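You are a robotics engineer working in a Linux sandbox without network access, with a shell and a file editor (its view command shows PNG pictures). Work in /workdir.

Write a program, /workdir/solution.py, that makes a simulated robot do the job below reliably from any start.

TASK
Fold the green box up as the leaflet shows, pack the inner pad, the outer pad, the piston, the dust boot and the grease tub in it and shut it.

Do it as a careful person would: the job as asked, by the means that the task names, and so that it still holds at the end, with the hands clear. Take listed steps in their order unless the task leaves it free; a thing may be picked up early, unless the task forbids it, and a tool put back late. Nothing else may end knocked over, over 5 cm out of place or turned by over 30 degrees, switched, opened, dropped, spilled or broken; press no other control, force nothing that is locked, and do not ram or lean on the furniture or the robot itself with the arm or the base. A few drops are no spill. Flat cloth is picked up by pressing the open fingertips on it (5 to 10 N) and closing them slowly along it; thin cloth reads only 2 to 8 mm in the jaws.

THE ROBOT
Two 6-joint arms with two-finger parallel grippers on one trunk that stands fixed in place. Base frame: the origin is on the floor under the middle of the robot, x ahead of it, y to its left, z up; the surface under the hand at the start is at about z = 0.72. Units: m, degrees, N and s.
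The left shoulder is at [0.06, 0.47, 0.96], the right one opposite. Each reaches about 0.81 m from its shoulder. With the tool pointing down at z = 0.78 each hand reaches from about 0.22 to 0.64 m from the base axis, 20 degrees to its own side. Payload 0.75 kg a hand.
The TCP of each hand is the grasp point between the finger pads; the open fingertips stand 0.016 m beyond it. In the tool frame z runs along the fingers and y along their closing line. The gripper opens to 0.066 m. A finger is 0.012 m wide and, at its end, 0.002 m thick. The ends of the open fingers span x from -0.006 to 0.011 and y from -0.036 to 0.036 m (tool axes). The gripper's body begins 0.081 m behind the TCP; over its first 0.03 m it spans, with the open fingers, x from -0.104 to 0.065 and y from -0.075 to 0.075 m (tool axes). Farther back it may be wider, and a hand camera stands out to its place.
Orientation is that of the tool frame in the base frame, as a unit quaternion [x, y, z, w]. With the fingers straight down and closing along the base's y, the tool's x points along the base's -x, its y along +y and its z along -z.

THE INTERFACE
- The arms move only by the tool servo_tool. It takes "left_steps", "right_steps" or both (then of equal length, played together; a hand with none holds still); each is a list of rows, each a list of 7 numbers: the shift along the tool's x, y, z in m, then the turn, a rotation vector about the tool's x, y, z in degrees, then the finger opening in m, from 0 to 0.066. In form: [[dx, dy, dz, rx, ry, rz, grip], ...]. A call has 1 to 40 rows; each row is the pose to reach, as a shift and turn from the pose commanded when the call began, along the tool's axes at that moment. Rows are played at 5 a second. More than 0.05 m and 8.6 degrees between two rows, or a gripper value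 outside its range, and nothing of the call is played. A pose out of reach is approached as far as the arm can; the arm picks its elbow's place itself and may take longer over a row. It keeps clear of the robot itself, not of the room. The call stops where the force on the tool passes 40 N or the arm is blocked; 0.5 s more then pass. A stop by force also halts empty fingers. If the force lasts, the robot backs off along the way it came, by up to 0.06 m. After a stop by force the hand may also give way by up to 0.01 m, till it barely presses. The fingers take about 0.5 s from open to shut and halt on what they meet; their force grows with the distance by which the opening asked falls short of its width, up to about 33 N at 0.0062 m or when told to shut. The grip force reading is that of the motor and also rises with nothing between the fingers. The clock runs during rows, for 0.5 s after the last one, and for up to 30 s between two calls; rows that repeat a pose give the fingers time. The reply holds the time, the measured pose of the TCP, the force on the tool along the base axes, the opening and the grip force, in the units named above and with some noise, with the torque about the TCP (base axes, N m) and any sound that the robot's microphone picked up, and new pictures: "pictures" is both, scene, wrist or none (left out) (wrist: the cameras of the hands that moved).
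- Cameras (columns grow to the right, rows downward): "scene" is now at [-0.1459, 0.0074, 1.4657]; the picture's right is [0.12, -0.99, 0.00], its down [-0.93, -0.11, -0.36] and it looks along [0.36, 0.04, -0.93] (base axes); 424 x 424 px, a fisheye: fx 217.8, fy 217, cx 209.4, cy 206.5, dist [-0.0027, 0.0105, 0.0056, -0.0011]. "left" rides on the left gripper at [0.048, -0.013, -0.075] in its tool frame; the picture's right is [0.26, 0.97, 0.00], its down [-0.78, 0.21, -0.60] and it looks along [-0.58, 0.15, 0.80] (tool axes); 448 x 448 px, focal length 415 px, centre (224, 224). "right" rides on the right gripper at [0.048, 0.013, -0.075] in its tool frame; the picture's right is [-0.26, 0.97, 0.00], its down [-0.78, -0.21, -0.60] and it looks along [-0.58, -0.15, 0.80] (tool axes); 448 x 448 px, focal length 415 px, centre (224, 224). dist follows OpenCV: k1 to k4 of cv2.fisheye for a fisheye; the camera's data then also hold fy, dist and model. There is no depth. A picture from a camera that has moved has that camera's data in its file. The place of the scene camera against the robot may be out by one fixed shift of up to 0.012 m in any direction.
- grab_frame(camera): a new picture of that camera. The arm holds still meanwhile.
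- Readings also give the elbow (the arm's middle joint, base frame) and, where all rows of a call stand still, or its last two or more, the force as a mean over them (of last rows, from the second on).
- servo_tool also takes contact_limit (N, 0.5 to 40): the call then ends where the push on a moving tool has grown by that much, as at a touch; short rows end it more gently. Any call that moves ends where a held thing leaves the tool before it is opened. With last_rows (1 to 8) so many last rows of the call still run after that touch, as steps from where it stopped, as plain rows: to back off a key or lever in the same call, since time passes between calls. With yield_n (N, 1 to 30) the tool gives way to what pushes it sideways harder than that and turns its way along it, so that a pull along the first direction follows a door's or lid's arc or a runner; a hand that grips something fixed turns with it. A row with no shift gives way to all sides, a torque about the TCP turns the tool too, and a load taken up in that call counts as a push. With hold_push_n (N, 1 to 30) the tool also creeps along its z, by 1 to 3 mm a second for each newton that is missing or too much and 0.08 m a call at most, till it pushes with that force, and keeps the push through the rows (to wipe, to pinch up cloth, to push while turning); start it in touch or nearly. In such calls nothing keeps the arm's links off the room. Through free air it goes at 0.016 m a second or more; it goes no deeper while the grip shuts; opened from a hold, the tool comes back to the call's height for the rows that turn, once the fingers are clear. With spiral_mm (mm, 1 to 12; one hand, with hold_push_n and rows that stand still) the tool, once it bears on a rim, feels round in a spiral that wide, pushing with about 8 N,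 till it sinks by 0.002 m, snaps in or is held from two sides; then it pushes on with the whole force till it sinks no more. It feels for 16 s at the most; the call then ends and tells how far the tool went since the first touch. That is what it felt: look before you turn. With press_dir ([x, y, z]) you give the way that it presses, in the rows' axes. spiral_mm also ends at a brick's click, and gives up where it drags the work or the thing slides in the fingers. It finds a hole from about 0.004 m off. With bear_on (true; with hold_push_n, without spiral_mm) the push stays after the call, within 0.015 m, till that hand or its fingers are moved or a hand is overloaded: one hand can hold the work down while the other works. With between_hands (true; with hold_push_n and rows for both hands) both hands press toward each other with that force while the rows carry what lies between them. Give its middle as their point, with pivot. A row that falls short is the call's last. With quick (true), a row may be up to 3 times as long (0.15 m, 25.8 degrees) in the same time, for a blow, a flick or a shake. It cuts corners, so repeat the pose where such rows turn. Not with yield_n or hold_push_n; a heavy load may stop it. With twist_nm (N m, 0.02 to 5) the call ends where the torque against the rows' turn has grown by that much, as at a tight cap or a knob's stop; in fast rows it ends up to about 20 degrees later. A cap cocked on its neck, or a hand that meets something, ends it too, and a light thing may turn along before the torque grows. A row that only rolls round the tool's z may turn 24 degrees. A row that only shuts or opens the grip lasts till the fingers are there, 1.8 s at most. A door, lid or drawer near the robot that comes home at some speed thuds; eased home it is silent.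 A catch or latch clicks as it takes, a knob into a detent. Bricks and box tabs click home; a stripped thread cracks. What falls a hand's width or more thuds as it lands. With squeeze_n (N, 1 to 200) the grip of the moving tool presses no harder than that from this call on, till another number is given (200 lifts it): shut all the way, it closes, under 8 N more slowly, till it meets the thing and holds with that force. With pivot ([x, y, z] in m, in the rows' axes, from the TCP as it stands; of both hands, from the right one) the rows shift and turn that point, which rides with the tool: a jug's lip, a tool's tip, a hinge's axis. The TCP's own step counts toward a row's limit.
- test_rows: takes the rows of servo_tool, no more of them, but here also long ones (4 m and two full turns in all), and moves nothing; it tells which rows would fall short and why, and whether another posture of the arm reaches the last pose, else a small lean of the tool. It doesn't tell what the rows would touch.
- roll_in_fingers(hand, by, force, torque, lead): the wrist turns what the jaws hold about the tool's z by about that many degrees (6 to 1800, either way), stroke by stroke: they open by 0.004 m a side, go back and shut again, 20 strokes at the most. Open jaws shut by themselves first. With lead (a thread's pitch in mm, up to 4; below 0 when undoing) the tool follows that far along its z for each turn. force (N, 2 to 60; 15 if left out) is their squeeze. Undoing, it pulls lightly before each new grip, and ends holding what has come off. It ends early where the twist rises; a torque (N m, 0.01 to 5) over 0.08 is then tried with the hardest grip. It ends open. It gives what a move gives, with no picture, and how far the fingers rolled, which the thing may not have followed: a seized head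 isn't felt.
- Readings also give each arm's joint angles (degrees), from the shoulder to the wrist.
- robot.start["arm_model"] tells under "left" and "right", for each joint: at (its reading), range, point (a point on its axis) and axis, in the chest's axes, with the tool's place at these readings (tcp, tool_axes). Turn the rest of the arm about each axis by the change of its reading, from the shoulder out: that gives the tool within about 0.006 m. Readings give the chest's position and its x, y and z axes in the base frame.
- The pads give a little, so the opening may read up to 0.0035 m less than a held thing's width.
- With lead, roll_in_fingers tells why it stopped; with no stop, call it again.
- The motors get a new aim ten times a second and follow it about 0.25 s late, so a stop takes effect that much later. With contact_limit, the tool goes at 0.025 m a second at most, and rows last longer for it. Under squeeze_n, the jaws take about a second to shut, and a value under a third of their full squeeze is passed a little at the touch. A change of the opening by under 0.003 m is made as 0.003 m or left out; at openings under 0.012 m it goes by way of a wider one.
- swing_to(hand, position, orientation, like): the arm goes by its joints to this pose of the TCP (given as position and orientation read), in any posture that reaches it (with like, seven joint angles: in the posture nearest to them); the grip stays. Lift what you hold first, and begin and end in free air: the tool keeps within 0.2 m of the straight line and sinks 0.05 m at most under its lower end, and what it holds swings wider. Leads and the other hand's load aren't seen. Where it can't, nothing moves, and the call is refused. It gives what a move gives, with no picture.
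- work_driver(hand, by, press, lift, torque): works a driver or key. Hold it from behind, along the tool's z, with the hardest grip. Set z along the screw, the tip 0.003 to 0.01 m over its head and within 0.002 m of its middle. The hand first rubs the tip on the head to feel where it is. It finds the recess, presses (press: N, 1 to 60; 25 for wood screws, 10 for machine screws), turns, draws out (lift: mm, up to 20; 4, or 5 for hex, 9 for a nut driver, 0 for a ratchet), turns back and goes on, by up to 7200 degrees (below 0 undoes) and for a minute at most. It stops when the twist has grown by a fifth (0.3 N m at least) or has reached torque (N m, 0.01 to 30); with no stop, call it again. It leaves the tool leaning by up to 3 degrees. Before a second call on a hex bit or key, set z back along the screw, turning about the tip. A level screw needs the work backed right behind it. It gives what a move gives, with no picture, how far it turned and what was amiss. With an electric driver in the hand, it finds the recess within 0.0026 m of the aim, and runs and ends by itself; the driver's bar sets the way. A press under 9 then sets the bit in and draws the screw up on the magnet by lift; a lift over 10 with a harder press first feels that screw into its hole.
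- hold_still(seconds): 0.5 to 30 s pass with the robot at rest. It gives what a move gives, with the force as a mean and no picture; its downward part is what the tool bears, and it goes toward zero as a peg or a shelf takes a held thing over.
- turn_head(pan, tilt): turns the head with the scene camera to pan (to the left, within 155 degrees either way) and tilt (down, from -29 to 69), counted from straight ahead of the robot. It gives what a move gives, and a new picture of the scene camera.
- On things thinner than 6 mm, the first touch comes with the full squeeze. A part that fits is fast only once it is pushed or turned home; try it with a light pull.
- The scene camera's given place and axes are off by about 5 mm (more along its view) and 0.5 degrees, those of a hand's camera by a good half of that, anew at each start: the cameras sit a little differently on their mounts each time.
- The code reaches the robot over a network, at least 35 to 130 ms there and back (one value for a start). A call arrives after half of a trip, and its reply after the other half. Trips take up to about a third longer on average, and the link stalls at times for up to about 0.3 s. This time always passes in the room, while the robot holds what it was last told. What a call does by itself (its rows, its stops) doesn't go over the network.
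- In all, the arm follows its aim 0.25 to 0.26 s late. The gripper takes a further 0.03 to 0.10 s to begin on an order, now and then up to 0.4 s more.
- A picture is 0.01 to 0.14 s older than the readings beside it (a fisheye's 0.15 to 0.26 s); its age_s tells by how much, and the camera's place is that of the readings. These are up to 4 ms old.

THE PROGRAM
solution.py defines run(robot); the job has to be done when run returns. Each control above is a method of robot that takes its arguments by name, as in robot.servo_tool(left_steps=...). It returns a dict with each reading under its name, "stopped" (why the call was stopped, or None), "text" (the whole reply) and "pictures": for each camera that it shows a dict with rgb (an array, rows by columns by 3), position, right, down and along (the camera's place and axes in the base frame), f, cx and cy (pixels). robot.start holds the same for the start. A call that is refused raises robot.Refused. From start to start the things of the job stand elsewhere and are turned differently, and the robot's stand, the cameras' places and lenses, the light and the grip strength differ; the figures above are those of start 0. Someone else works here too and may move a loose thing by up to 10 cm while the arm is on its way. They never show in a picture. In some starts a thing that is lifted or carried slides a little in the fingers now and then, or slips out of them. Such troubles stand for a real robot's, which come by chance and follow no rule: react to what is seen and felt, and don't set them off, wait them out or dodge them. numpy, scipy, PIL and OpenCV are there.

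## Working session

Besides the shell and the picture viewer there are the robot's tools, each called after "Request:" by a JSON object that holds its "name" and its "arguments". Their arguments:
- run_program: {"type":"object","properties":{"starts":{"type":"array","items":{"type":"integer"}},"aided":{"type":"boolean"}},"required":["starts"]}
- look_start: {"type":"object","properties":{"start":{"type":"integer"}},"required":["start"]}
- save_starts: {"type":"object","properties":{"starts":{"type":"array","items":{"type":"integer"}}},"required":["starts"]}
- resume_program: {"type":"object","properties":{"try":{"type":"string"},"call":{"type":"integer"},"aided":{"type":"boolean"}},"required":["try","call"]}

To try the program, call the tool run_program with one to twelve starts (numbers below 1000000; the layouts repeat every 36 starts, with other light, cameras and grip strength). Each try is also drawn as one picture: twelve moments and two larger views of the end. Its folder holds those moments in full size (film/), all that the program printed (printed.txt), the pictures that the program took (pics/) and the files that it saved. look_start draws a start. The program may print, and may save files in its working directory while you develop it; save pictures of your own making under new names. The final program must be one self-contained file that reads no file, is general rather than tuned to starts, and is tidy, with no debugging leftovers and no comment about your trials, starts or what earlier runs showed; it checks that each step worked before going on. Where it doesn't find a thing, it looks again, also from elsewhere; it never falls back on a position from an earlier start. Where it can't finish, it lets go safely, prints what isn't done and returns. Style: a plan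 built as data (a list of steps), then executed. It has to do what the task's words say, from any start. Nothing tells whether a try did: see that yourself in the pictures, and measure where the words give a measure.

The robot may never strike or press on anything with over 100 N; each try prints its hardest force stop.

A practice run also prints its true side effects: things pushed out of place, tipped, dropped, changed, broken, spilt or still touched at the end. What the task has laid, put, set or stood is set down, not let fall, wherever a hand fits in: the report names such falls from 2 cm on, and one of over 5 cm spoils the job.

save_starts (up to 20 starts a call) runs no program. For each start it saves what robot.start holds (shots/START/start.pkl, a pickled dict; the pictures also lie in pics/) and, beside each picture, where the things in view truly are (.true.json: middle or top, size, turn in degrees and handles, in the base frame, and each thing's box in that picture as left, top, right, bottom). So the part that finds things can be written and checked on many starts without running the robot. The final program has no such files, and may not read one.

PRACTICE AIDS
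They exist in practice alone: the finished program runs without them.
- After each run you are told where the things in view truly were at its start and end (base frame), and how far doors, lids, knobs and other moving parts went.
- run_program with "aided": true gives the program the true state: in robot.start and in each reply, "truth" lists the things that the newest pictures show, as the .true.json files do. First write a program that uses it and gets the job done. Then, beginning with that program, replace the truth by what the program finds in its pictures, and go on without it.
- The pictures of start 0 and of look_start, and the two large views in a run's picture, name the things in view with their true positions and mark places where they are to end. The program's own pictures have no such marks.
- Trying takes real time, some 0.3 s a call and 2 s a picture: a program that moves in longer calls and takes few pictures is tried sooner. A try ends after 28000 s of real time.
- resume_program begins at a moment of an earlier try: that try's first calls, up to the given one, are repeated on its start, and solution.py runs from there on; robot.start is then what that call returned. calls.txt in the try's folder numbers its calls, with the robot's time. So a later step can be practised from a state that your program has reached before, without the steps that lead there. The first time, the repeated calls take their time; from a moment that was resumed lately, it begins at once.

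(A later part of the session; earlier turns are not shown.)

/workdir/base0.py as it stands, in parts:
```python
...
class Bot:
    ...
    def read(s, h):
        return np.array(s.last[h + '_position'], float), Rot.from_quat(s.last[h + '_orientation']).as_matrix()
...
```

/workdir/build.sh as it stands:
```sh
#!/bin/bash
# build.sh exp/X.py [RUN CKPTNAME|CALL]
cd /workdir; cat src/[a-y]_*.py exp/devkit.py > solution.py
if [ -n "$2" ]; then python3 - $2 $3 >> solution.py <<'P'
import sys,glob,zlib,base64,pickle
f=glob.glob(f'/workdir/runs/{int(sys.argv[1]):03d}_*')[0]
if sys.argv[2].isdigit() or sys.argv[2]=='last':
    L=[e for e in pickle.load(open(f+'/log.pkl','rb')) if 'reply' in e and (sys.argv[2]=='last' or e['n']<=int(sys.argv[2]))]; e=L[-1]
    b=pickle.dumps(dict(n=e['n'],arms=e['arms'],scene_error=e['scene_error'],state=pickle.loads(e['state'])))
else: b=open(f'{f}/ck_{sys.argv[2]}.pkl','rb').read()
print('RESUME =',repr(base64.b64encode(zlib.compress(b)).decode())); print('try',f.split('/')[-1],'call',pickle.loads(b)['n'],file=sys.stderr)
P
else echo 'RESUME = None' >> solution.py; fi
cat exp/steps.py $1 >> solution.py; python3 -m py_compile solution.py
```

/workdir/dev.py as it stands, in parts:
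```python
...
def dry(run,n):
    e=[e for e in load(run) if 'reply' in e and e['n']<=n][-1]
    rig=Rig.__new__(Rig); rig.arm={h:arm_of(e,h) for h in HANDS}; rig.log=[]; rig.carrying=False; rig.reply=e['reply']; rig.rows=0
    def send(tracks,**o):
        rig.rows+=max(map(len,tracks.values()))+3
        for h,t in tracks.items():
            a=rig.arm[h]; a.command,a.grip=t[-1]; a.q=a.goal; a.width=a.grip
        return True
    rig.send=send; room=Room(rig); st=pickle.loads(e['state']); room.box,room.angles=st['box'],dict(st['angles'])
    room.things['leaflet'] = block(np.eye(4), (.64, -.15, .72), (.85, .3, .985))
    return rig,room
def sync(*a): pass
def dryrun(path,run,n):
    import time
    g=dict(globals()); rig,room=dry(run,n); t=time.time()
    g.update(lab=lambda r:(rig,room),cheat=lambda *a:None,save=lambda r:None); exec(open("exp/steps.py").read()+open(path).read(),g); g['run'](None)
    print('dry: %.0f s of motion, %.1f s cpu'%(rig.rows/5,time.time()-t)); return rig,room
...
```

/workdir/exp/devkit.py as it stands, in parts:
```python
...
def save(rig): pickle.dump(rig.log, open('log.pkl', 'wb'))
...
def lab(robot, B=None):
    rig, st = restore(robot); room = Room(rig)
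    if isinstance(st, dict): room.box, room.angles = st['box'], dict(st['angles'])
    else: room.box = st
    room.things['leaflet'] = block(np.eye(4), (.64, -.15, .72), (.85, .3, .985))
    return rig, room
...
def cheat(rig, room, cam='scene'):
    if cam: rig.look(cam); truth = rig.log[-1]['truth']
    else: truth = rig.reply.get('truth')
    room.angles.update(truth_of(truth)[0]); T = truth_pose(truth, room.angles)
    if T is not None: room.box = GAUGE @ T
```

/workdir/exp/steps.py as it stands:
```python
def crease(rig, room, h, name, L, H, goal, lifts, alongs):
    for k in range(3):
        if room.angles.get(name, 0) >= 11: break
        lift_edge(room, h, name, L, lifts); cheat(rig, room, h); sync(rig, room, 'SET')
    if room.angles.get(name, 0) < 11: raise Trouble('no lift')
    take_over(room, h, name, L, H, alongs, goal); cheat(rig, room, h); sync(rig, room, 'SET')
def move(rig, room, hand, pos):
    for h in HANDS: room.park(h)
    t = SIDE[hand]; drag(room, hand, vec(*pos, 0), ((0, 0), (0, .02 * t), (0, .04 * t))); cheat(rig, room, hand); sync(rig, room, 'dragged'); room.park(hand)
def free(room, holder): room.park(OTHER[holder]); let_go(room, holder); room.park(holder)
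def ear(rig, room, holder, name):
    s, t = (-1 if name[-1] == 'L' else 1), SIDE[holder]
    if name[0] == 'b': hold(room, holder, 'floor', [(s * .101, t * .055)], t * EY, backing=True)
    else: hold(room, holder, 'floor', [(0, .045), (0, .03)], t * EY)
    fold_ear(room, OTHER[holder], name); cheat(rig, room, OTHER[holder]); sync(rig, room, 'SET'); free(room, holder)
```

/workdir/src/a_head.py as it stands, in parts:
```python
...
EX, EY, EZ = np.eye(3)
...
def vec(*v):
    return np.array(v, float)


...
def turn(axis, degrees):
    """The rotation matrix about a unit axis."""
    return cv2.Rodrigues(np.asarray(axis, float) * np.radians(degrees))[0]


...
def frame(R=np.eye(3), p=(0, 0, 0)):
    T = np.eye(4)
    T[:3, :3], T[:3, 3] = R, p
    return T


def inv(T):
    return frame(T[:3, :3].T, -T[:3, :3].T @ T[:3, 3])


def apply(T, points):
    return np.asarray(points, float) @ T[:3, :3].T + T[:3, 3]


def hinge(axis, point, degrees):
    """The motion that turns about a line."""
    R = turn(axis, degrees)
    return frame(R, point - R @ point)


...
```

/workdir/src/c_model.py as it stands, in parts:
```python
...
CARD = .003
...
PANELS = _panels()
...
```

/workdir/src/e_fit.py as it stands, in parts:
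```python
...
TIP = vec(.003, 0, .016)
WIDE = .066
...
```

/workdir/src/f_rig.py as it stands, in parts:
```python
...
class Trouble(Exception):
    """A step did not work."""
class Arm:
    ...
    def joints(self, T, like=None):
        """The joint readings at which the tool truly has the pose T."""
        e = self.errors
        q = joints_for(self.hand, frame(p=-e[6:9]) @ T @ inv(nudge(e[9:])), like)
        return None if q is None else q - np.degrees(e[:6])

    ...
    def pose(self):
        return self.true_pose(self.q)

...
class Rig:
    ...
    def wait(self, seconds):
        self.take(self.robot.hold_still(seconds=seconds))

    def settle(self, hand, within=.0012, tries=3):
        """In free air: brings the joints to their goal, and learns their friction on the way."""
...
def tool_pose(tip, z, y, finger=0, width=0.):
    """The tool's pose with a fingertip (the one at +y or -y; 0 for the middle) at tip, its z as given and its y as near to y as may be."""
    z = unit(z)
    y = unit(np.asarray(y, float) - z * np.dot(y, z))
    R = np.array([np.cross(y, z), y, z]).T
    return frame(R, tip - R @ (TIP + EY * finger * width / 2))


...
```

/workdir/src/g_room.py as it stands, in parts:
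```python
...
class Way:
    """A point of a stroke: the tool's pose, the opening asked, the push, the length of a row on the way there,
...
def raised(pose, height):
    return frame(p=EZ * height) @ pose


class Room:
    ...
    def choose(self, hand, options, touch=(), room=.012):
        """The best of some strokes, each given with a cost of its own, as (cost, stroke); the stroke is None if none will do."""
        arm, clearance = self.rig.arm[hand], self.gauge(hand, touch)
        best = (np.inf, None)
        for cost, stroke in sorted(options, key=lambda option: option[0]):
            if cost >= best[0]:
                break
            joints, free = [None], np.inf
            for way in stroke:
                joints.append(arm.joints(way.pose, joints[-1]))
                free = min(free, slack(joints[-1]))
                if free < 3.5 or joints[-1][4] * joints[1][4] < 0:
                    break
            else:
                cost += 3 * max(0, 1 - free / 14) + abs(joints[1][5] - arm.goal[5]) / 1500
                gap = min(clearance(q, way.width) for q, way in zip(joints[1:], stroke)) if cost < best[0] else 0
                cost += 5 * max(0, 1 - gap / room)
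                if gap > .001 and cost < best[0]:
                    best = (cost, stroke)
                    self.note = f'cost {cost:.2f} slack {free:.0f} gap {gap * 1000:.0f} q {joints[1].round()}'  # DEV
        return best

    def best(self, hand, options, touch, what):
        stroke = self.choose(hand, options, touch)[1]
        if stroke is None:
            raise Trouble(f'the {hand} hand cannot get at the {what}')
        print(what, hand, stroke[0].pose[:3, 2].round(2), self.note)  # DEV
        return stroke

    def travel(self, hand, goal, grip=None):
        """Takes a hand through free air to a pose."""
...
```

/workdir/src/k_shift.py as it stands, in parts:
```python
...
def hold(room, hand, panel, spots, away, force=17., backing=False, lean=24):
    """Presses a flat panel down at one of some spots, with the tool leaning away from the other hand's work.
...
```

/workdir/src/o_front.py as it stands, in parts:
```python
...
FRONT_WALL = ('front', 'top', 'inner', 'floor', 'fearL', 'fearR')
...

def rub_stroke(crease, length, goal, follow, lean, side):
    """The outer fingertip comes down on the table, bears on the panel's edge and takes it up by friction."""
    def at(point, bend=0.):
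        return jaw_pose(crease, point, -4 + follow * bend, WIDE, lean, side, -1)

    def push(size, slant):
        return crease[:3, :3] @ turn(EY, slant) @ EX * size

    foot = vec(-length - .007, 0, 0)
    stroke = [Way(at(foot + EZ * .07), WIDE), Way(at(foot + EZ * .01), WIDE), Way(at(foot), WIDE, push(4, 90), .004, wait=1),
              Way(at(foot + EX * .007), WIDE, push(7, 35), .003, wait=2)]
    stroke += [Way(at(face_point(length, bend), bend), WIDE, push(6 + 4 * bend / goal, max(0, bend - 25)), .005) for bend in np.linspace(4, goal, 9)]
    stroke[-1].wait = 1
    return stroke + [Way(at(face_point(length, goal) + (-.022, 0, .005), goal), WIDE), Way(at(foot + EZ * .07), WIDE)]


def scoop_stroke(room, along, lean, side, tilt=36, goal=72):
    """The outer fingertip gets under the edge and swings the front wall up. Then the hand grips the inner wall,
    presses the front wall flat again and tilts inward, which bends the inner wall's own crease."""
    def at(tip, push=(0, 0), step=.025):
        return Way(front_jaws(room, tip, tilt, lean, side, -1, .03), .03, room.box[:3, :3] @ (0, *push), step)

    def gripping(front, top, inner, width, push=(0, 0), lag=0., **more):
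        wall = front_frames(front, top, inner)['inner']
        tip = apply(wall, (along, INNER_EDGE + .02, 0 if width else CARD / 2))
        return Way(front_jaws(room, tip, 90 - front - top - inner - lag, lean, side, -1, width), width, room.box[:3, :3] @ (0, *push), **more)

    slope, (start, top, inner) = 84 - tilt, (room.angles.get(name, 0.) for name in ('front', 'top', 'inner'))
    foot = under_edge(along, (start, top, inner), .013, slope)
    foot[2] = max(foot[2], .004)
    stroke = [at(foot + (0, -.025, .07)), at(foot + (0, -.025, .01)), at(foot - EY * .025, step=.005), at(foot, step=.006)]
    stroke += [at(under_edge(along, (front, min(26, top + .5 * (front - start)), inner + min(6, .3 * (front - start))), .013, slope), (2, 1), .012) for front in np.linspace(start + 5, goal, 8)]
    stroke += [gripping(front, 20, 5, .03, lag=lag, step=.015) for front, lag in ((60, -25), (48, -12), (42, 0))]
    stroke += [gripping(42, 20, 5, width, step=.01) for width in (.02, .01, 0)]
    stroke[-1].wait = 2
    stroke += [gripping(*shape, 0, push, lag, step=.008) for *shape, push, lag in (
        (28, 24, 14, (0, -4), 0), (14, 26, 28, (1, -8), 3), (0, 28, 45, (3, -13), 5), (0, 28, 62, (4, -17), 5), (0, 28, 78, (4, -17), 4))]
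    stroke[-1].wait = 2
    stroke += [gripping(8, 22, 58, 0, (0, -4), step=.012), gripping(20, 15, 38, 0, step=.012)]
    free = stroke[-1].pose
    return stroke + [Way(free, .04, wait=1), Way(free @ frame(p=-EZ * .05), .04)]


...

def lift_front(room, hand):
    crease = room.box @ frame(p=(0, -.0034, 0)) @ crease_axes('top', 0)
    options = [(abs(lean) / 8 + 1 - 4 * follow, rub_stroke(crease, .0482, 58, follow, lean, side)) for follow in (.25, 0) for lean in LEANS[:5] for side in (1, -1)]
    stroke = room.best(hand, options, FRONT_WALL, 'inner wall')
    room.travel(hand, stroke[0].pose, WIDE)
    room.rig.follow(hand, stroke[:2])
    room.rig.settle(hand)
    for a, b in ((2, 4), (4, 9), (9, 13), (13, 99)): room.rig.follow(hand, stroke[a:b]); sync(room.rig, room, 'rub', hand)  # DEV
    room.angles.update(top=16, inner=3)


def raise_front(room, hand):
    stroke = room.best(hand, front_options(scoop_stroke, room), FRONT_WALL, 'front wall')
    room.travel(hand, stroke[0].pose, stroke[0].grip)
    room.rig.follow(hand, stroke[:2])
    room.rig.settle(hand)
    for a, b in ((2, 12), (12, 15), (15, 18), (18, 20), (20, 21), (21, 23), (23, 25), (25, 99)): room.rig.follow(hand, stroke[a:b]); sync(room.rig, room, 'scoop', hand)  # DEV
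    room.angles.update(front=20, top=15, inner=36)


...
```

Request:
{"name": "resume_program", "arguments": {"try": "032_start34", "call": 143, "aided": true}}

```text
start 34: the program ran to its end; ended at 358 s after 21 calls; force stops 0; side effects: pad box is still touched; picture: runs/044_start34/film.png
truly, at the start (base frame, m): green box middle [0.419, 0.02, 0.721], turned -4.0 degrees; inner pad middle [0.285, -0.14, 0.728], turned -55.0 degrees; green box inside top [0.419, 0.022, 0.723], turned -4.0 degrees; outer pad middle [0.587, -0.21, 0.728], turned -152.0 degrees; piston middle [0.32, -0.273, 0.733], turned 165.0 degrees; dust boot middle [0.4, -0.21, 0.728], turned -4.0 degrees; grease tub middle [0.615, -0.116, 0.732], turned -122.0 degrees; green box back wall middle [0.426, 0.12, 0.721], turned to -0.0 degrees (shut 90.0, open 0.0); green box left side middle [0.293, 0.028, 0.721], turned to 0.0 degrees (shut 90.0, open 0.0); green box front wall middle [0.412, -0.081, 0.721], turned to -0.0 degrees (shut 90.0, open 0.0); green box right side middle [0.544, 0.011, 0.721], turned to 0.0 degrees (shut 90.0, open 0.0); green box left back ear middle [0.3, 0.128, 0.721], turned to 0.0 degrees (shut 90.0, open 0.0); green box right back ear middle [0.551, 0.111, 0.721], turned to 0.0 degrees (shut 90.0, open 0.0); green box wall top middle [0.41, -0.108, 0.721], turned to -0.0 degrees (shut 90.0, open 0.0); green box lid middle [0.432, 0.216, 0.721], turned to 0.0 degrees (shut 90.0, open 0.0); green box left front ear middle [0.286, -0.074, 0.721], turned to -0.0 degrees (shut 90.0, open 0.0)
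truly, at the end (base frame, m): green box middle [0.367, 0.101, 0.721], turned 3.0 degrees; inner pad middle [0.284, -0.19, 0.728], turned -43.0 degrees; green box inside top [0.367, 0.103, 0.723], turned 3.0 degrees; outer pad middle [0.587, -0.21, 0.728], turned -152.0 degrees; piston middle [0.32, -0.273, 0.733], turned 165.0 degrees; dust boot middle [0.4, -0.21, 0.728], turned -4.0 degrees; grease tub middle [0.615, -0.116, 0.732], turned -122.0 degrees; green box front wall middle [0.372, 0.001, 0.722], turned to 0.1 degrees (shut 90.0, open 0.0); green box wall top middle [0.373, -0.027, 0.722], turned to -0.1 degrees (shut 90.0, open 0.0); green box left front ear middle [0.247, -0.007, 0.722], turned to 0.1 degrees (shut 90.0, open 0.0); green box inner wall middle [0.374, -0.054, 0.722], turned to 0.1 degrees (shut 90.0, open 0.0); green box right side middle [0.466, 0.106, 0.746], turned to 95.8 degrees (shut 90.0, open 0.0); green box right back ear middle [0.481, 0.199, 0.747], turned to -43.6 degrees (shut 90.0, open 0.0); green box left side middle [0.242, 0.096, 0.722], turned to 0.3 degrees (shut 90.0, open 0.0); green box back wall middle [0.363, 0.202, 0.722], turned to 0.0 degrees (shut 90.0, open 0.0); green box right front ear middle [0.491, 0.012, 0.747], turned to -43.6 degrees (shut 90.0, open 0.0)
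truly, parts that move: green box back wall turns from 90 (shut) to 0 (open) degrees: -0 at the start, -0 to 0.1 on the way, 0 at the end; green box left side turns from 90 (shut) to 0 (open) degrees: 0 at the start, 0 to 0.3 on the way, 0.3 at the end; green box front wall turns from 90 (shut) to 0 (open) degrees: -0 at the start, -0 to 0.1 on the way, 0.1 at the end; green box right side turns from 90 (shut) to 0 (open) degrees: 0 at the start, 0 to 160.1 on the way, 95.8 at the end; green box left back ear turns from 90 (shut) to 0 (open) degrees: 0 at the start, 0 to 0.1 on the way, 0.1 at the end; green box right back ear turns from 90 (shut) to 0 (open) degrees: 0 at the start, -76.3 to 0.4 on the way, -43.6 at the end; green box wall top turns from 90 (shut) to 0 (open) degrees: -0 at the start, -0.1 to -0 on the way, -0.1 at the end; green box lid turns from 90 (shut) to 0 (open) degrees: 0 at the start, 0 to 0 on the way, -0 at the end
sideR left [-0.05 -0.   -1.  ] cost 0.00 slack 15 gap 16 q [ 35.  49.  63.   4.  70. -55.]
145 arc        tip 39 49 23.6 miss 2.7 -1.1 4.5 F 9 -5 20 w 65.9 g 1 | bearR -16 fearR -16 sideR 143 | 367 101 721 y2 t0
146 arc        tip 87 48 93.7 miss 1.5 -2.3 4.4 F -3 2 -8 w 65.6 g 0 | bearR -5 fearR -5 sideR 73 | 367 101 721 y2 t0
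147 SET        |  | 367 101 721 y2 t0
sideR left [-0.05 -0.   -1.  ] cost 0.00 slack 24 gap 15 q [ 37.  40.  73.   4.  69. -53.]
149 arc        tip 39 50 23.2 miss 2.6 -0.1 4.1 F 9 -4 20 w 65.9 g 1 | bearR -23 fearR -23 sideR 145 | 367 101 721 y2 t0
150 held       tip 35 50 16.7 miss -1.5 0.3 -2.5 F 7 -3 14 w 65.9 g 1 | bearR -72 fearR -72 sideR 159 | 367 101 721 y2 t0
151 arc        tip 85 49 91.4 miss -0.4 -0.7 3.5 F -3 1 -8 w 65.6 g 0 | bearR -36 fearR -36 sideR 91 | 367 101 721 y2 t0
152 SET        |  | 367 101 721 y2 t0
sideR left [-0.05 -0.   -1.  ] cost 0.00 slack 26 gap 13 q [ 38.  38.  76.   4.  68. -52.]
154 arc        tip 33 51 17.9 miss -3.1 0.8 -1.2 F 7 -5 14 w 65.6 g 0 | bearR -70 fearR -70 sideR 158 | 367 101 721 y2 t0
155 held       tip 33 51 16.9 miss -3.8 1.0 -2.2 F 4 -0 14 w 65.9 g 1 | bearR -76 fearR -76 sideR 160 | 367 101 721 y2 t0
156 arc        tip 79 50 92.7 miss 2.3 -0.5 3.8 F -3 1 -7 w 65.6 g 0 | bearR -43 fearR -43 sideR 96 | 367 101 721 y2 t0
157 SET        |  | 367 101 721 y2 t0
sideR left [-0.05 -0.   -1.  ] cost 0.00 slack 27 gap 13 q [ 38.  38.  77.   4.  67. -52.]
159 arc        tip 33 51 17.6 miss -3.1 0.6 -1.5 F 5 -4 14 w 65.3 g 0 | bearR -73 fearR -73 sideR 159 | 367 101 721 y2 t0
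160 held       tip 33 51 16.8 miss -3.5 0.8 -2.4 F 3 0 14 w 65.6 g 0 | bearR -76 fearR -76 sideR 160 | 367 101 721 y2 t0
161 arc        tip 76 50 94.4 miss 1.8 0.0 5.5 F -3 2 -8 w 65.6 g 0 | bearR -44 fearR -44 sideR 96 | 367 101 721 y2 t0
162 SET        |  | 367 101 721 y2 t0
164 later      |  | 367 101 721 y3 t0
```

```bash
cd /workdir
cat src/n_ears.py; cat exp/c9.py; sed -n 1,200p runs/035_*/printed.txt | cut -c1-150 | grep -v "^floor" | head -60
```

```text
# ---------------------------------------------------------------- folding an ear in
# An ear's axes: origin at the foot of its hinge, x along the side wall, y into the box, z up the hinge.
# One finger sweeps round the hinge behind the ear, and then pinches it to the wall against the other.

EAR_TOP = .0457


def ear_axes(room, name):
    side = PANELS[name][0]
    across, along = np.sign(PANELS[side][1][0]), -np.sign(PANELS[name][1][1])
    T = room.box @ panel_frames(room.angles)[side]
    return apply(T, (PANELS[side][1][0], PANELS[name][1][1], CARD / 2)), T[:3, :3] @ np.array([along * EY, EZ, across * EX]).T


def ear_stroke(foot, axes, z, side, start, goal, radius=.035, depth=.016):
    """The stroke that takes an ear from start to goal and back until it stands free."""
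    wall, inward, up = axes.T
    R = tool_pose(np.zeros(3), z, side * inward * (1, 1, 0))[:3, :3]
    pusher, other = (finger_end(depth) * (1, s, 1) @ R.T for s in (side, -side))
    closing = side * R[:, 1]

    def at(angle, gap=0., height=0.):
        c, s = np.cos(np.radians(angle)), np.sin(np.radians(angle))
        along, behind = -c * wall + s * inward, -s * wall - c * inward
        tip = foot + up * (EAR_TOP - depth) + along * (radius - (pusher @ along).mean()) + behind * (CARD / 2 + gap - (pusher @ behind).min())
        width = (np.dot(tip - foot, inward) + (other @ inward).max() + CARD / 2) / np.dot(closing, inward)
        width = np.clip(width + np.interp(angle, (75, 105), (.008, -.001)), 0, WIDE)
        return frame(R, tip + EZ * height - R @ (TIP + EY * side * width / 2)), width

    first = min(start, 0) if start < 40 else start
    ways = [at(first, .008, .05), at(first, .008)] + [at(a) for a in np.arange(first, goal, 11.)] + [at(goal)]
    stroke = [Way(pose, width, step=.01 if k else .025) for k, (pose, width) in enumerate(ways)]
    stroke[-1].grip, stroke[-1].wait = 0., 3
    return stroke + [Way(*at(a, gap, height), step=.015) for a, gap, height in ((160, 0, 0), (140, 0, 0), (120, 0, 0), (100, .002, 0), (90, .004, .005), (90, .004, .05))]


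def fold_ear(room, hand, name, goal=172):
    rig = room.rig
    foot, axes = ear_axes(room, name)
    outward, wall = unit(-axes[:, 1] * (1, 1, 0)), axes[:, 0]
    options = []
    for tilt in (8, 0, -8):
        for lean in LEANS:
            z = -unit(EZ + outward * np.tan(np.radians(tilt)) + wall * np.tan(np.radians(lean)))
            options += [(abs(lean) / 20 + (8 - tilt) / 16, ear_stroke(foot, axes, z, side, room.angles.get(name, 0.), goal)) for side in (1, -1)]
    stroke = room.best(hand, options, (name, PANELS[name][0]), name)
    room.travel(hand, stroke[0].pose, stroke[0].grip)
    rig.follow(hand, stroke[:11], squeeze_n=12); sync(rig, room, name, hand)  # DEV
    rig.follow(hand, stroke[11:-6]); sync(rig, room, name, hand)  # DEV
    rig.follow(hand, stroke[-6:])
    room.angles[name] = set_of(goal)
def run(robot):
    rig, room = lab(robot)
    try:
        for h in HANDS: rig.arm[h].astray = True
        move(rig, room, 'right', (.37, .05))
        ear(rig, room, 'right', 'bearR')
        ear(rig, room, 'left', 'fearR')
        move(rig, room, 'left', (.42, .06))
        ear(rig, room, 'right', 'bearL')
        ear(rig, room, 'left', 'fearL')
        move(rig, room, 'left', (.40, .06)); hold(room, 'left', 'floor', [(0, .062), (0, .05)], EY, lean=34)
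        lift_front(room, 'right'); cheat(rig, room, 'right'); sync(rig, room, 'SET')
    except Trouble as e: print('TROUBLE', e)
    finally:
        save(rig)
197 dragged    | bearL -19 bearR -10 fearL -19 fearR -9 sideL 78 sideR 76 | 375 50 722 y1 t0
bearR left [-0.14 -0.14 -0.98] cost 0.81 slack 12 gap 23 q [ 30.  50.  59.  14.  73. 115.]
202 bearR      tip 102 91 36.1 miss 2.3 2.9 1.4 F -17 13 2 w 37.4 g 0 | bearR 64 fearR -10 sideR 89 | 375 50 721 y1 t0
203 bearR      tip 107 40 33.8 miss 0.9 2.2 2.3 F -21 20 5 w 8.0 g 16 | bearR 172 sideR 78 | 376 50 721 y1 t0
205 SET        | bearR 91 | 376 50 721 y1 t0
fearR right [ 0.12  0.4  -0.91] cost 2.51 slack 13 gap 52 q [ 38.  49.  66.  19.  45. 120.]
212 fearR      tip 104 -91 35.4 miss 1.2 -4.5 -3.5 F -12 -13 2 w 42.2 g 0 | fearR 66 sideR 87 | 375 50 721 y1 t0
213 fearR      tip 108 -39 33.8 miss 0.0 -2.7 1.1 F -17 -20 7 w 10.9 g 11 | fearR 172 sideR 78 | 375 50 721 y1 t0
215 SET        | fearR 91 | 375 50 721 y1 t0
224 dragged    |  | 423 60 722 y3 t0
bearL left [ 0.01 -0.14 -0.99] cost 1.52 slack 20 gap 11 q [ 52.  19. 118.  10.  37. -42.]
230 bearL      tip -102 97 35.7 miss 0.8 0.2 0.3 F -8 11 4 w 35.2 g 0 | bearL 56 sideL 90 | 423 60 721 y3 t0
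231 bearL      tip -103 42 32.7 miss 3.4 2.4 0.7 F -5 13 5 w 7.7 g 13 | bearL 172 sideL 86 | 423 60 721 y3 t0
233 SET        | bearL 91 sideL 78 | 423 60 721 y3 t0
fearL right [ 0.14  0.01 -0.99] cost 0.08 slack 20 gap 12 q [ 65.  34.  90.  -9.  51. -21.]
241 fearL      tip -100 -103 31.8 miss 0.1 -3.7 -1.3 F -10 -15 5 w 33.6 g 0 | fearL 46 sideL 92 | 423 60 721 y3 t0
242 fearL      tip -103 -44 31.2 miss 1.3 -4.3 -0.3 F -10 -22 6 w 6.7 g 17 | fearL 172 sideL 83 | 423 60 721 y3 t0
244 SET        | fearL 91 sideL 77 | 423 60 721 y3 t0
253 dragged    |  | 402 57 721 y2 t0
inner wall right [-0.    0.07 -1.  ] cost 0.03 slack 14 gap 50 q [46. 39. 79.  3. 57. 44.]
259 rub        tip -3 -144 1.4 miss -2.6 -0.2 -0.9 F -13 -18 9 w 65.9 g 0 |  | 403 56 721 y2 t0
260 rub        tip -2 -140 19.7 miss -2.1 -3.1 -3.1 F -15 -26 5 w 65.9 g 1 | front 7 inner 6 top 7 | 403 57 721 y2 t0
261 rub        tip -0 -125 33.7 miss -0.0 -2.5 -1.8 F -14 -27 7 w 65.9 g 0 | front -0 inner 16 top 36 | 404 57 721 y2 t0
262 rub        tip 0 -151 68.7 miss 0.5 -0.7 -3.6 F 13 14 -5 w 65.9 g 0 | inner 3 top 14 | 404 57 721 y2 t0
263 SET        |  | 404 57 721 y2 t0
```

```bash
cd /workdir; mkdir -p old; cp src/m_crease.py old/m_crease_pinch.py; cat > src/m_crease.py <<'E'
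# ---------------------------------------------------------------- creasing a panel while the other hand holds its neighbour flat
# A crease's axes: origin on the table under the hinge, x toward the panel that stays flat, z up.
# The outer fingertip bears on the panel's edge, takes it up by friction, and follows it along its arc.
# Card springs back, so it is bent too far and held there for some seconds.

LEANS = (0, -8, 8, -16, 16, -24, 24, -32, 32)
YIELD, CREASE_MOMENT = 14., 1.25


def set_of(bend, held=False):
    """The angle that a crease keeps after it was bent this far."""
    return max(0., (.655 if held else .56) * (bend - YIELD))


def crease_axes(name, along):
    """A crease's axes in the flat blank, at a distance along its hinge."""
    _, point, axis, _ = PANELS[name]
    return frame(np.array([np.cross(axis, EZ), axis, EZ]).T, point * (1, 1, 0) + axis * along)


def crease_size(name):
    """How far a panel stands out from its hinge, and the force at its edge that bends it."""
    corners = apply(inv(crease_axes(name, 0)), np.c_[PANELS[name][3], np.zeros(len(PANELS[name][3]))])
    length = -corners[:, 0].min()
    return length, CREASE_MOMENT * np.ptp(corners[:, 1]) / length


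def face_point(radius, angle):
    """A point of a folded panel's outer face, in its crease's axes."""
    c, s = np.cos(np.radians(angle)), np.sin(np.radians(angle))
    return vec(-radius * c - CARD / 2 * s, 0, CARD / 2 + radius * s - CARD / 2 * c)


def jaw_pose(crease, point, tilt, lean, side):
    """The open tool's pose with its outer fingertip at a point. It tilts inward about the hinge, and leans along it."""
    z = turn(EY, tilt) @ turn(EX, lean) @ -EZ
    lowest = .0047 * abs(np.sin(np.radians(lean)))
    return crease @ tool_pose(point + turn(EY, tilt) @ EZ * lowest, z, side * turn(EY, tilt) @ EX, -side, WIDE)


def crease_strokes(crease, length, force, start, goal, follow, lean, side):
    """The three parts of a crease: the way to the edge, the bend, and the way back."""
    flat = start < 12

    def tilt(bend):
        return -4 + follow * np.interp(bend, (0, 45, 110), (0, 45, 5))

    def at(bend, shift=(0, 0, 0)):
        overlap = np.interp(bend, (35, 80), (0 if flat else min(.012, face_point(length, start)[2] - .004), .012))
        by_edge = face_point(length, bend) + overlap * (turn(EY, tilt(bend)) @ (.1, 0, -1))
        by_tip = face_point(length - overlap, bend)
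        point = by_edge + (by_tip - by_edge) * np.interp(bend - tilt(bend), (80, 95), (0, 1))
        return jaw_pose(crease, point + shift, tilt(bend), lean, side)

    def push(size, slant):
        return crease[:3, :3] @ turn(EY, slant) @ EX * size

    def bending(bend):
        return push(np.interp(bend, (0, 35, 70, 130), (2 + force, 4 + force, 2 + force, 1.4 * force)), np.interp(bend, (25, 90, 180), (0, 0, 90)))

    foot = at(0, (-.007, 0, 0)) if flat else at(start, (-.008, 0, 0))
    toward = [Way(raised(foot, .07), WIDE), Way(raised(foot, .01), WIDE)]
    bend = [Way(foot, WIDE, push(4, 90), .004, wait=1), Way(at(0), WIDE, push(3 + force, 35), .003, wait=2)] if flat else [Way(foot, WIDE, step=.012)]
    angles = [a for a in (*range(4, 50, 7), *range(54, 180, 9)) if start <= a < goal - 3] + [goal]
    bend += [Way(at(a), WIDE, bending(a), .005 if a < 50 else .012) for a in angles]
    bend[-1].wait = 1
    rest = max(set_of(goal), start)
    back = [Way(at(a), WIDE, bending(a) * (a - rest) / (goal - rest), .015) for a in np.arange(goal - 15, max(rest, 45), -15)]
    clear = max(rest, 40)
    return toward, bend, back + [Way(at(clear, (-.008 - .3 * max(0, 40 - rest) / 1000, 0, 0)), WIDE), Way(at(clear, (-.012, 0, .05)), WIDE)]


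def crease(room, hand, name, alongs, goal, linger, touch=(), axes=None, length=None):
    """Bends a panel to an angle, holds it there, and lets it come back."""
    rig, (own_length, force) = room.rig, crease_size(name)
    start, options = room.angles.get(name, 0.), []
    for k, along in enumerate(alongs):
        T = room.box @ (crease_axes(name, along) if axes is None else axes @ frame(p=EY * along))
        for follow in (.2, 0):
            for lean in LEANS[:7]:
                for side in (1, -1):
                    parts = crease_strokes(T, length or own_length, force, start, goal, follow, lean, side)
                    options.append((abs(lean) / 10 + .2 * k + .8 - 4 * follow, parts))
    toward, bend, back = room.best(hand, options, (name, PANELS[name][0], *touch), name)
    room.travel(hand, toward[0].pose, WIDE)
    rig.follow(hand, toward)
    rig.settle(hand)
    for a, b in ((0, 2), (2, 5), (5, 9), (9, 99)):  # DEV
        if bend[a:b]: rig.follow(hand, bend[a:b]); sync(rig, room, 'bend', hand)  # DEV
    if linger:
        rig.wait(linger)
        sync(rig, room, 'held', hand)  # DEV
    rig.follow(hand, back)
    room.angles[name] = max(start, set_of(goal, linger > 4))
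E
python3 - <<'E'
s=open('/workdir/src/g_room.py').read()
s=s.replace('''"""The best of some strokes, each given with a cost of its own, as (cost, stroke); the stroke is None if none will do."""''','''"""The best of some strokes, each given with a cost of its own, as (cost, stroke); the stroke is None if none will do.
        A stroke is a list of points, or a tuple of such lists."""''')
s=s.replace('''            joints, free = [None], np.inf
            for way in stroke:
''','''            joints, free, ways = [None], np.inf, sum(stroke, []) if isinstance(stroke, tuple) else stroke
            for way in ways:
''').replace("for q, way in zip(joints[1:], stroke))","for q, way in zip(joints[1:], ways))")
s=s.replace("print(what, hand, stroke[0].pose[:3, 2].round(2), self.note)","print(what, hand, (stroke[0][0] if isinstance(stroke, tuple) else stroke[0]).pose[:3, 2].round(2), self.note)")
open('/workdir/src/g_room.py','w').write(s)
s=open('/workdir/src/o_front.py').read()
a=s.index('def rub_stroke'); b=s.index('def scoop_stroke'); s=s[:a]+s[b:]
a=s.index('def lift_front'); b=s.index('def raise_front')
s=s[:a]+'''def lift_front(room, hand):
    """Takes the inner wall's edge off the table; the bend goes into the crease behind it."""
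    crease(room, hand, 'inner', (0, -.02, .02), 50, 3, FRONT_WALL, frame(p=(0, -.0034, 0)) @ crease_axes('top', 0), .0482)
    room.angles.update(top=16, inner=3)


'''+s[b:]
open('/workdir/src/o_front.py','w').write(s)
s=open('/workdir/exp/steps.py').read()
a=s.index('def crease'); b=s.index('def move')
s='''def fold(rig, room, h, name, alongs, goal, linger, least):
    for k in range(3):
        crease(room, h, name, alongs, goal, linger); cheat(rig, room, h); sync(rig, room, 'SET')
        if room.angles.get(name, 0) >= least: return
    raise Trouble('no crease')
'''+s[b:]
open('/workdir/exp/steps.py','w').write(s)
E
cat > exp/d2.py <<'E'
def run(robot):
    rig, room = lab(robot)
    try:
        move(rig, room, 'right', (.37, .10))
        hold(room, 'right', 'floor', [(-.04, -.055)], -EY)
        fold(rig, room, 'left', 'sideR', (-.05, -.03), 146, 8, 80); free(room, 'right')
        move(rig, room, 'right', (.415, .08))
        hold(room, 'right', 'floor', [(.02, -.05)], -EY)
        fold(rig, room, 'left', 'sideL', (.05, .03), 146, 8, 80); free(room, 'right')
    except Trouble as e: print('TROUBLE', e)
    finally:
        save(rig)
E
sed -i 's/    rig.send=send; room=Room(rig)/    rig.send=send; rig.wait=lambda s:setattr(rig,"rows",rig.rows+5*s); room=Room(rig)/' dev.py
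./build.sh exp/d2.py 31 last; python3 -c "
from dev import *
print([(n,crease_size(n)) for n in ('sideL','inner','wingL','flap')])
dryrun('exp/d2.py',31,999)
for part in crease_strokes(np.eye(4),.0477,3.8,0,146,.2,0,1):
  print()
  for w in part: print((apply(w.pose,TIP-EY*WIDE/2)*1000).round(1),w.force.round(1),end='; ')"
```

```text
[('sideL', (np.float64(0.04769999999999999), np.float64(3.8417190775681354))), ('inner', (np.float64(0.04780000000000001), np.float64(5.162133891213388))), ('wingL', (np.float64(0.0398), np.float64(4.0703517587939695))), ('flap', (np.float64(0.039399999999999935), np.float64(5.8248730964467095)))]
floor right [ 0.19  0.32 -0.93] cost 1.33 slack 16 gap 54 q [60. 44. 71.  0. 41.  1.]
floor right [ 0.01  0.41 -0.91] cost 0.03 slack 20 gap 52 q [58. 42. 79. 19. 39. 48.]
sideR left [-0.07  0.   -1.  ] cost 0.17 slack 14 gap 32 q [ 35.  49.  60.   5.  73. 122.]
floor right [ 0.19  0.32 -0.93] cost 1.33 slack 14 gap 38 q [60. 46. 68.  0. 43.  1.]
floor right [ 0.01  0.51 -0.86] cost 0.52 slack 13 gap 39 q [46. 49. 66. 30. 43. 30.]
sideL left [ 0.07 -0.   -1.  ] cost 0.02 slack 27 gap 24 q [ 56.  25. 107.  -2.  46. -32.]
dry: 110 s of motion, 0.8 s cpu

[-54.7   0.   70. ] [0. 0. 0.]; [-54.7   0.   10. ] [0. 0. 0.]; 
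[-54.7   0.    0. ] [ 0.  0. -4.]; [-47.7   0.    0. ] [ 5.6  0.  -3.9]; [-47.7   0.    3.3] [6. 0. 0.]; [-47.1   0.    9.1] [6.4 0.  0. ]; [-45.8   0.   14.8] [6.8 0.  0. ]; [-43.9   0.   20.3] [7.2 0.  0. ]; [-41.2   0.   25.5] [7.6 0.  0. ]; [-38.    0.   29.3] [7.6 0.  0. ]; [-34.2   0.   31.8] [7.2 0.  0. ]; [-29.1   0.   34.1] [6.7 0.  0. ]; [-22.6   0.   35.8] [6.2 0.  0. ]; [-15.5   0.   36.5] [5.8 0.  0. ]; [-7.8  0.  36.4] [5.7 0.  0. ]; [-1.1  0.  37.2] [5.6 0.  0. ]; [ 4.1  0.  37. ] [ 5.5  0.  -0.9]; [ 9.6  0.  35.9] [ 5.2  0.  -1.7]; [14.9  0.  34. ] [ 4.8  0.  -2.5]; [19.8  0.  31.3] [ 4.3  0.  -3.1]; [24.2  0.  27.8] [ 3.8  0.  -3.8]; [28.8  0.  22.7] [ 3.   0.  -4.4]; 
[22.3  0.  29.4] [ 3.2  0.  -2.8]; [14.3  0.  34.2] [ 2.9  0.  -1.4]; [ 5.3  0.  36.8] [ 2.   0.  -0.4]; [-3.8  0.  37. ] [1. 0. 0.]; [-21.9   0.   36.5] [0. 0. 0.]; [-25.9   0.   86.5] [0. 0. 0.]; try 031_start34 call 126
```

Request:
{"name": "resume_program", "arguments": {"try": "031_start34", "call": 126, "aided": true}}

```text
start 34: the program ran to its end; ended at 327 s after 42 calls; force stops 0; side effects: pad box is still touched; picture: runs/045_start34/film.png
truly, at the start (base frame, m): green box middle [0.419, 0.02, 0.721], turned -4.0 degrees; inner pad middle [0.285, -0.14, 0.728], turned -55.0 degrees; green box inside top [0.419, 0.022, 0.723], turned -4.0 degrees; outer pad middle [0.587, -0.21, 0.728], turned -152.0 degrees; piston middle [0.32, -0.273, 0.733], turned 165.0 degrees; dust boot middle [0.4, -0.21, 0.728], turned -4.0 degrees; grease tub middle [0.615, -0.116, 0.732], turned -122.0 degrees; green box back wall middle [0.426, 0.12, 0.721], turned to -0.0 degrees (shut 90.0, open 0.0); green box left side middle [0.293, 0.028, 0.721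], turned to 0.0 degrees (shut 90.0, open 0.0); green box front wall middle [0.412, -0.081, 0.721], turned to -0.0 degrees (shut 90.0, open 0.0); green box right side middle [0.544, 0.011, 0.721], turned to 0.0 degrees (shut 90.0, open 0.0); green box left back ear middle [0.3, 0.128, 0.721], turned to 0.0 degrees (shut 90.0, open 0.0); green box right back ear middle [0.551, 0.111, 0.721], turned to 0.0 degrees (shut 90.0, open 0.0); green box wall top middle [0.41, -0.108, 0.721], turned to -0.0 degrees (shut 90.0, open 0.0); green box lid middle [0.432, 0.216, 0.721], turned to 0.0 degrees (shut 90.0, open 0.0); green box left front ear middle [0.286, -0.074, 0.721], turned to -0.0 degrees (shut 90.0, open 0.0)
truly, at the end (base frame, m): green box middle [0.368, 0.1, 0.721], turned 2.0 degrees; inner pad middle [0.284, -0.19, 0.728], turned -43.0 degrees; green box inside top [0.368, 0.102, 0.723], turned 2.0 degrees; outer pad middle [0.587, -0.21, 0.728], turned -152.0 degrees; piston middle [0.32, -0.273, 0.733], turned 165.0 degrees; dust boot middle [0.4, -0.21, 0.728], turned -4.0 degrees; grease tub middle [0.615, -0.116, 0.732], turned -122.0 degrees; green box front wall middle [0.371, 0.0, 0.722], turned to 0.1 degrees (shut 90.0, open 0.0); green box left front ear middle [0.246, -0.006, 0.722], turned to 0.1 degrees (shut 90.0, open 0.0); green box inner wall middle [0.373, -0.055, 0.722], turned to 0.1 degrees (shut 90.0, open 0.0); green box left side middle [0.243, 0.097, 0.722], turned to 0.3 degrees (shut 90.0, open 0.0); green box right side middle [0.494, 0.104, 0.722], turned to 0.2 degrees (shut 90.0, open 0.0); green box right back ear middle [0.491, 0.204, 0.722], turned to 0.4 degrees (shut 90.0, open 0.0); green box back wall middle [0.366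, 0.201, 0.721], turned to 0.0 degrees (shut 90.0, open 0.0); green box right lid wing middle [0.478, 0.303, 0.722], turned to 0.3 degrees (shut 90.0, open 0.0); green box left back ear middle [0.24, 0.197, 0.722], turned to 0.1 degrees (shut 90.0, open 0.0)
truly, parts that move: green box back wall turns from 90 (shut) to 0 (open) degrees: -0 at the start, -0 to 0.1 on the way, 0 at the end; green box left side turns from 90 (shut) to 0 (open) degrees: 0 at the start, 0 to 0.3 on the way, 0.3 at the end; green box front wall turns from 90 (shut) to 0 (open) degrees: -0 at the start, -0 to 0.1 on the way, 0.1 at the end; green box right side turns from 90 (shut) to 0 (open) degrees: 0 at the start, 0 to 1.2 on the way, 0.2 at the end; green box left back ear turns from 90 (shut) to 0 (open) degrees: 0 at the start, 0 to 0.1 on the way, 0.1 at the end; green box right back ear turns from 90 (shut) to 0 (open) degrees: 0 at the start, 0 to 0.4 on the way, 0.4 at the end; green box wall top turns from 90 (shut) to 0 (open) degrees: -0 at the start, -0.1 to -0 on the way, -0.1 at the end; green box lid turns from 90 (shut) to 0 (open) degrees: 0 at the start, 0 to 0 on the way, -0 at the end
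floor right [ 0.19  0.32 -0.93] cost 1.33 slack 16 gap 54 q [60. 44. 71.  0. 41.  1.]
132 dragged    | sideR 1 | 371 97 721 y0 t0
floor right [ 0.01  0.41 -0.91] cost 0.03 slack 20 gap 52 q [58. 41. 79. 19. 39. 48.]
sideR left [-0.07  0.   -1.  ] cost 0.22 slack 13 gap 32 q [ 35.  50.  60.   5.  74. 122.]
141 bend       tip 116 52 1.8 miss -0.7 1.5 -0.5 F 24 -12 -6 w 65.9 g 0 |  | 371 97 721 y0 t0
142 bend       tip 107 47 13.8 miss -7.4 -3.0 -1.2 F 19 -13 -6 w 65.9 g 0 | sideR -0 | 370 99 721 y1 t0
143 bend       tip 95 46 28.3 miss -8.2 -3.7 -0.8 F 16 -12 -7 w 65.9 g 0 |  | 370 99 721 y1 t0
144 bend       tip 35 50 24.0 miss -4.8 0.4 -0.4 F 14 -10 -6 w 65.9 g 0 |  | 370 99 721 y1 t0
145 held       tip 35 50 25.3 miss -4.7 -0.2 0.9 F 4 -3 -4 w 65.9 g 0 |  | 370 99 721 y1 t0
147 SET        |  | 370 99 721 y1 t0
sideR left [-0.07 -0.   -1.  ] cost 0.00 slack 15 gap 32 q [ 35.  49.  62.   5.  72. 123.]
153 bend       tip 115 52 2.3 miss -0.8 1.7 0.0 F 24 -12 -7 w 65.9 g 0 |  | 369 99 721 y1 t0
154 bend       tip 107 46 15.0 miss -7.0 -4.2 -0.1 F 18 -13 -6 w 65.9 g 0 |  | 369 100 721 y1 t0
155 bend       tip 96 45 29.7 miss -7.2 -4.9 0.7 F 16 -12 -6 w 65.9 g 0 |  | 369 100 721 y1 t0
156 bend       tip 37 48 24.8 miss -2.8 -2.2 0.4 F 11 -9 -6 w 65.9 g 0 |  | 369 100 721 y1 t0
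157 held       tip 36 47 26.2 miss -3.3 -2.8 1.8 F 5 -4 -4 w 65.9 g 0 |  | 369 100 721 y1 t0
159 SET        |  | 369 100 721 y1 t0
sideR left [-0.07 -0.   -1.  ] cost 0.00 slack 15 gap 32 q [ 34.  48.  63.   5.  72. 123.]
162 bend       tip 115 51 2.7 miss -1.0 0.9 0.4 F 18 -8 -7 w 65.9 g 0 | sideR 1 | 369 100 721 y2 t0
163 bend       tip 108 45 14.7 miss -6.8 -4.7 -0.4 F 18 -13 -7 w 65.9 g 0 | sideR 0 | 368 100 721 y2 t0
164 bend       tip 95 45 29.0 miss -7.4 -5.0 -0.0 F 16 -12 -6 w 65.9 g 0 |  | 368 100 721 y2 t0
165 bend       tip 37 48 23.8 miss -2.7 -1.8 -0.7 F 13 -10 -5 w 65.9 g 0 |  | 368 100 721 y2 t0
166 held       tip 36 48 24.9 miss -3.5 -2.4 0.5 F 7 -6 -5 w 65.9 g 0 |  | 368 100 721 y2 t0
168 SET        |  | 368 100 721 y2 t0
TROUBLE no crease
```

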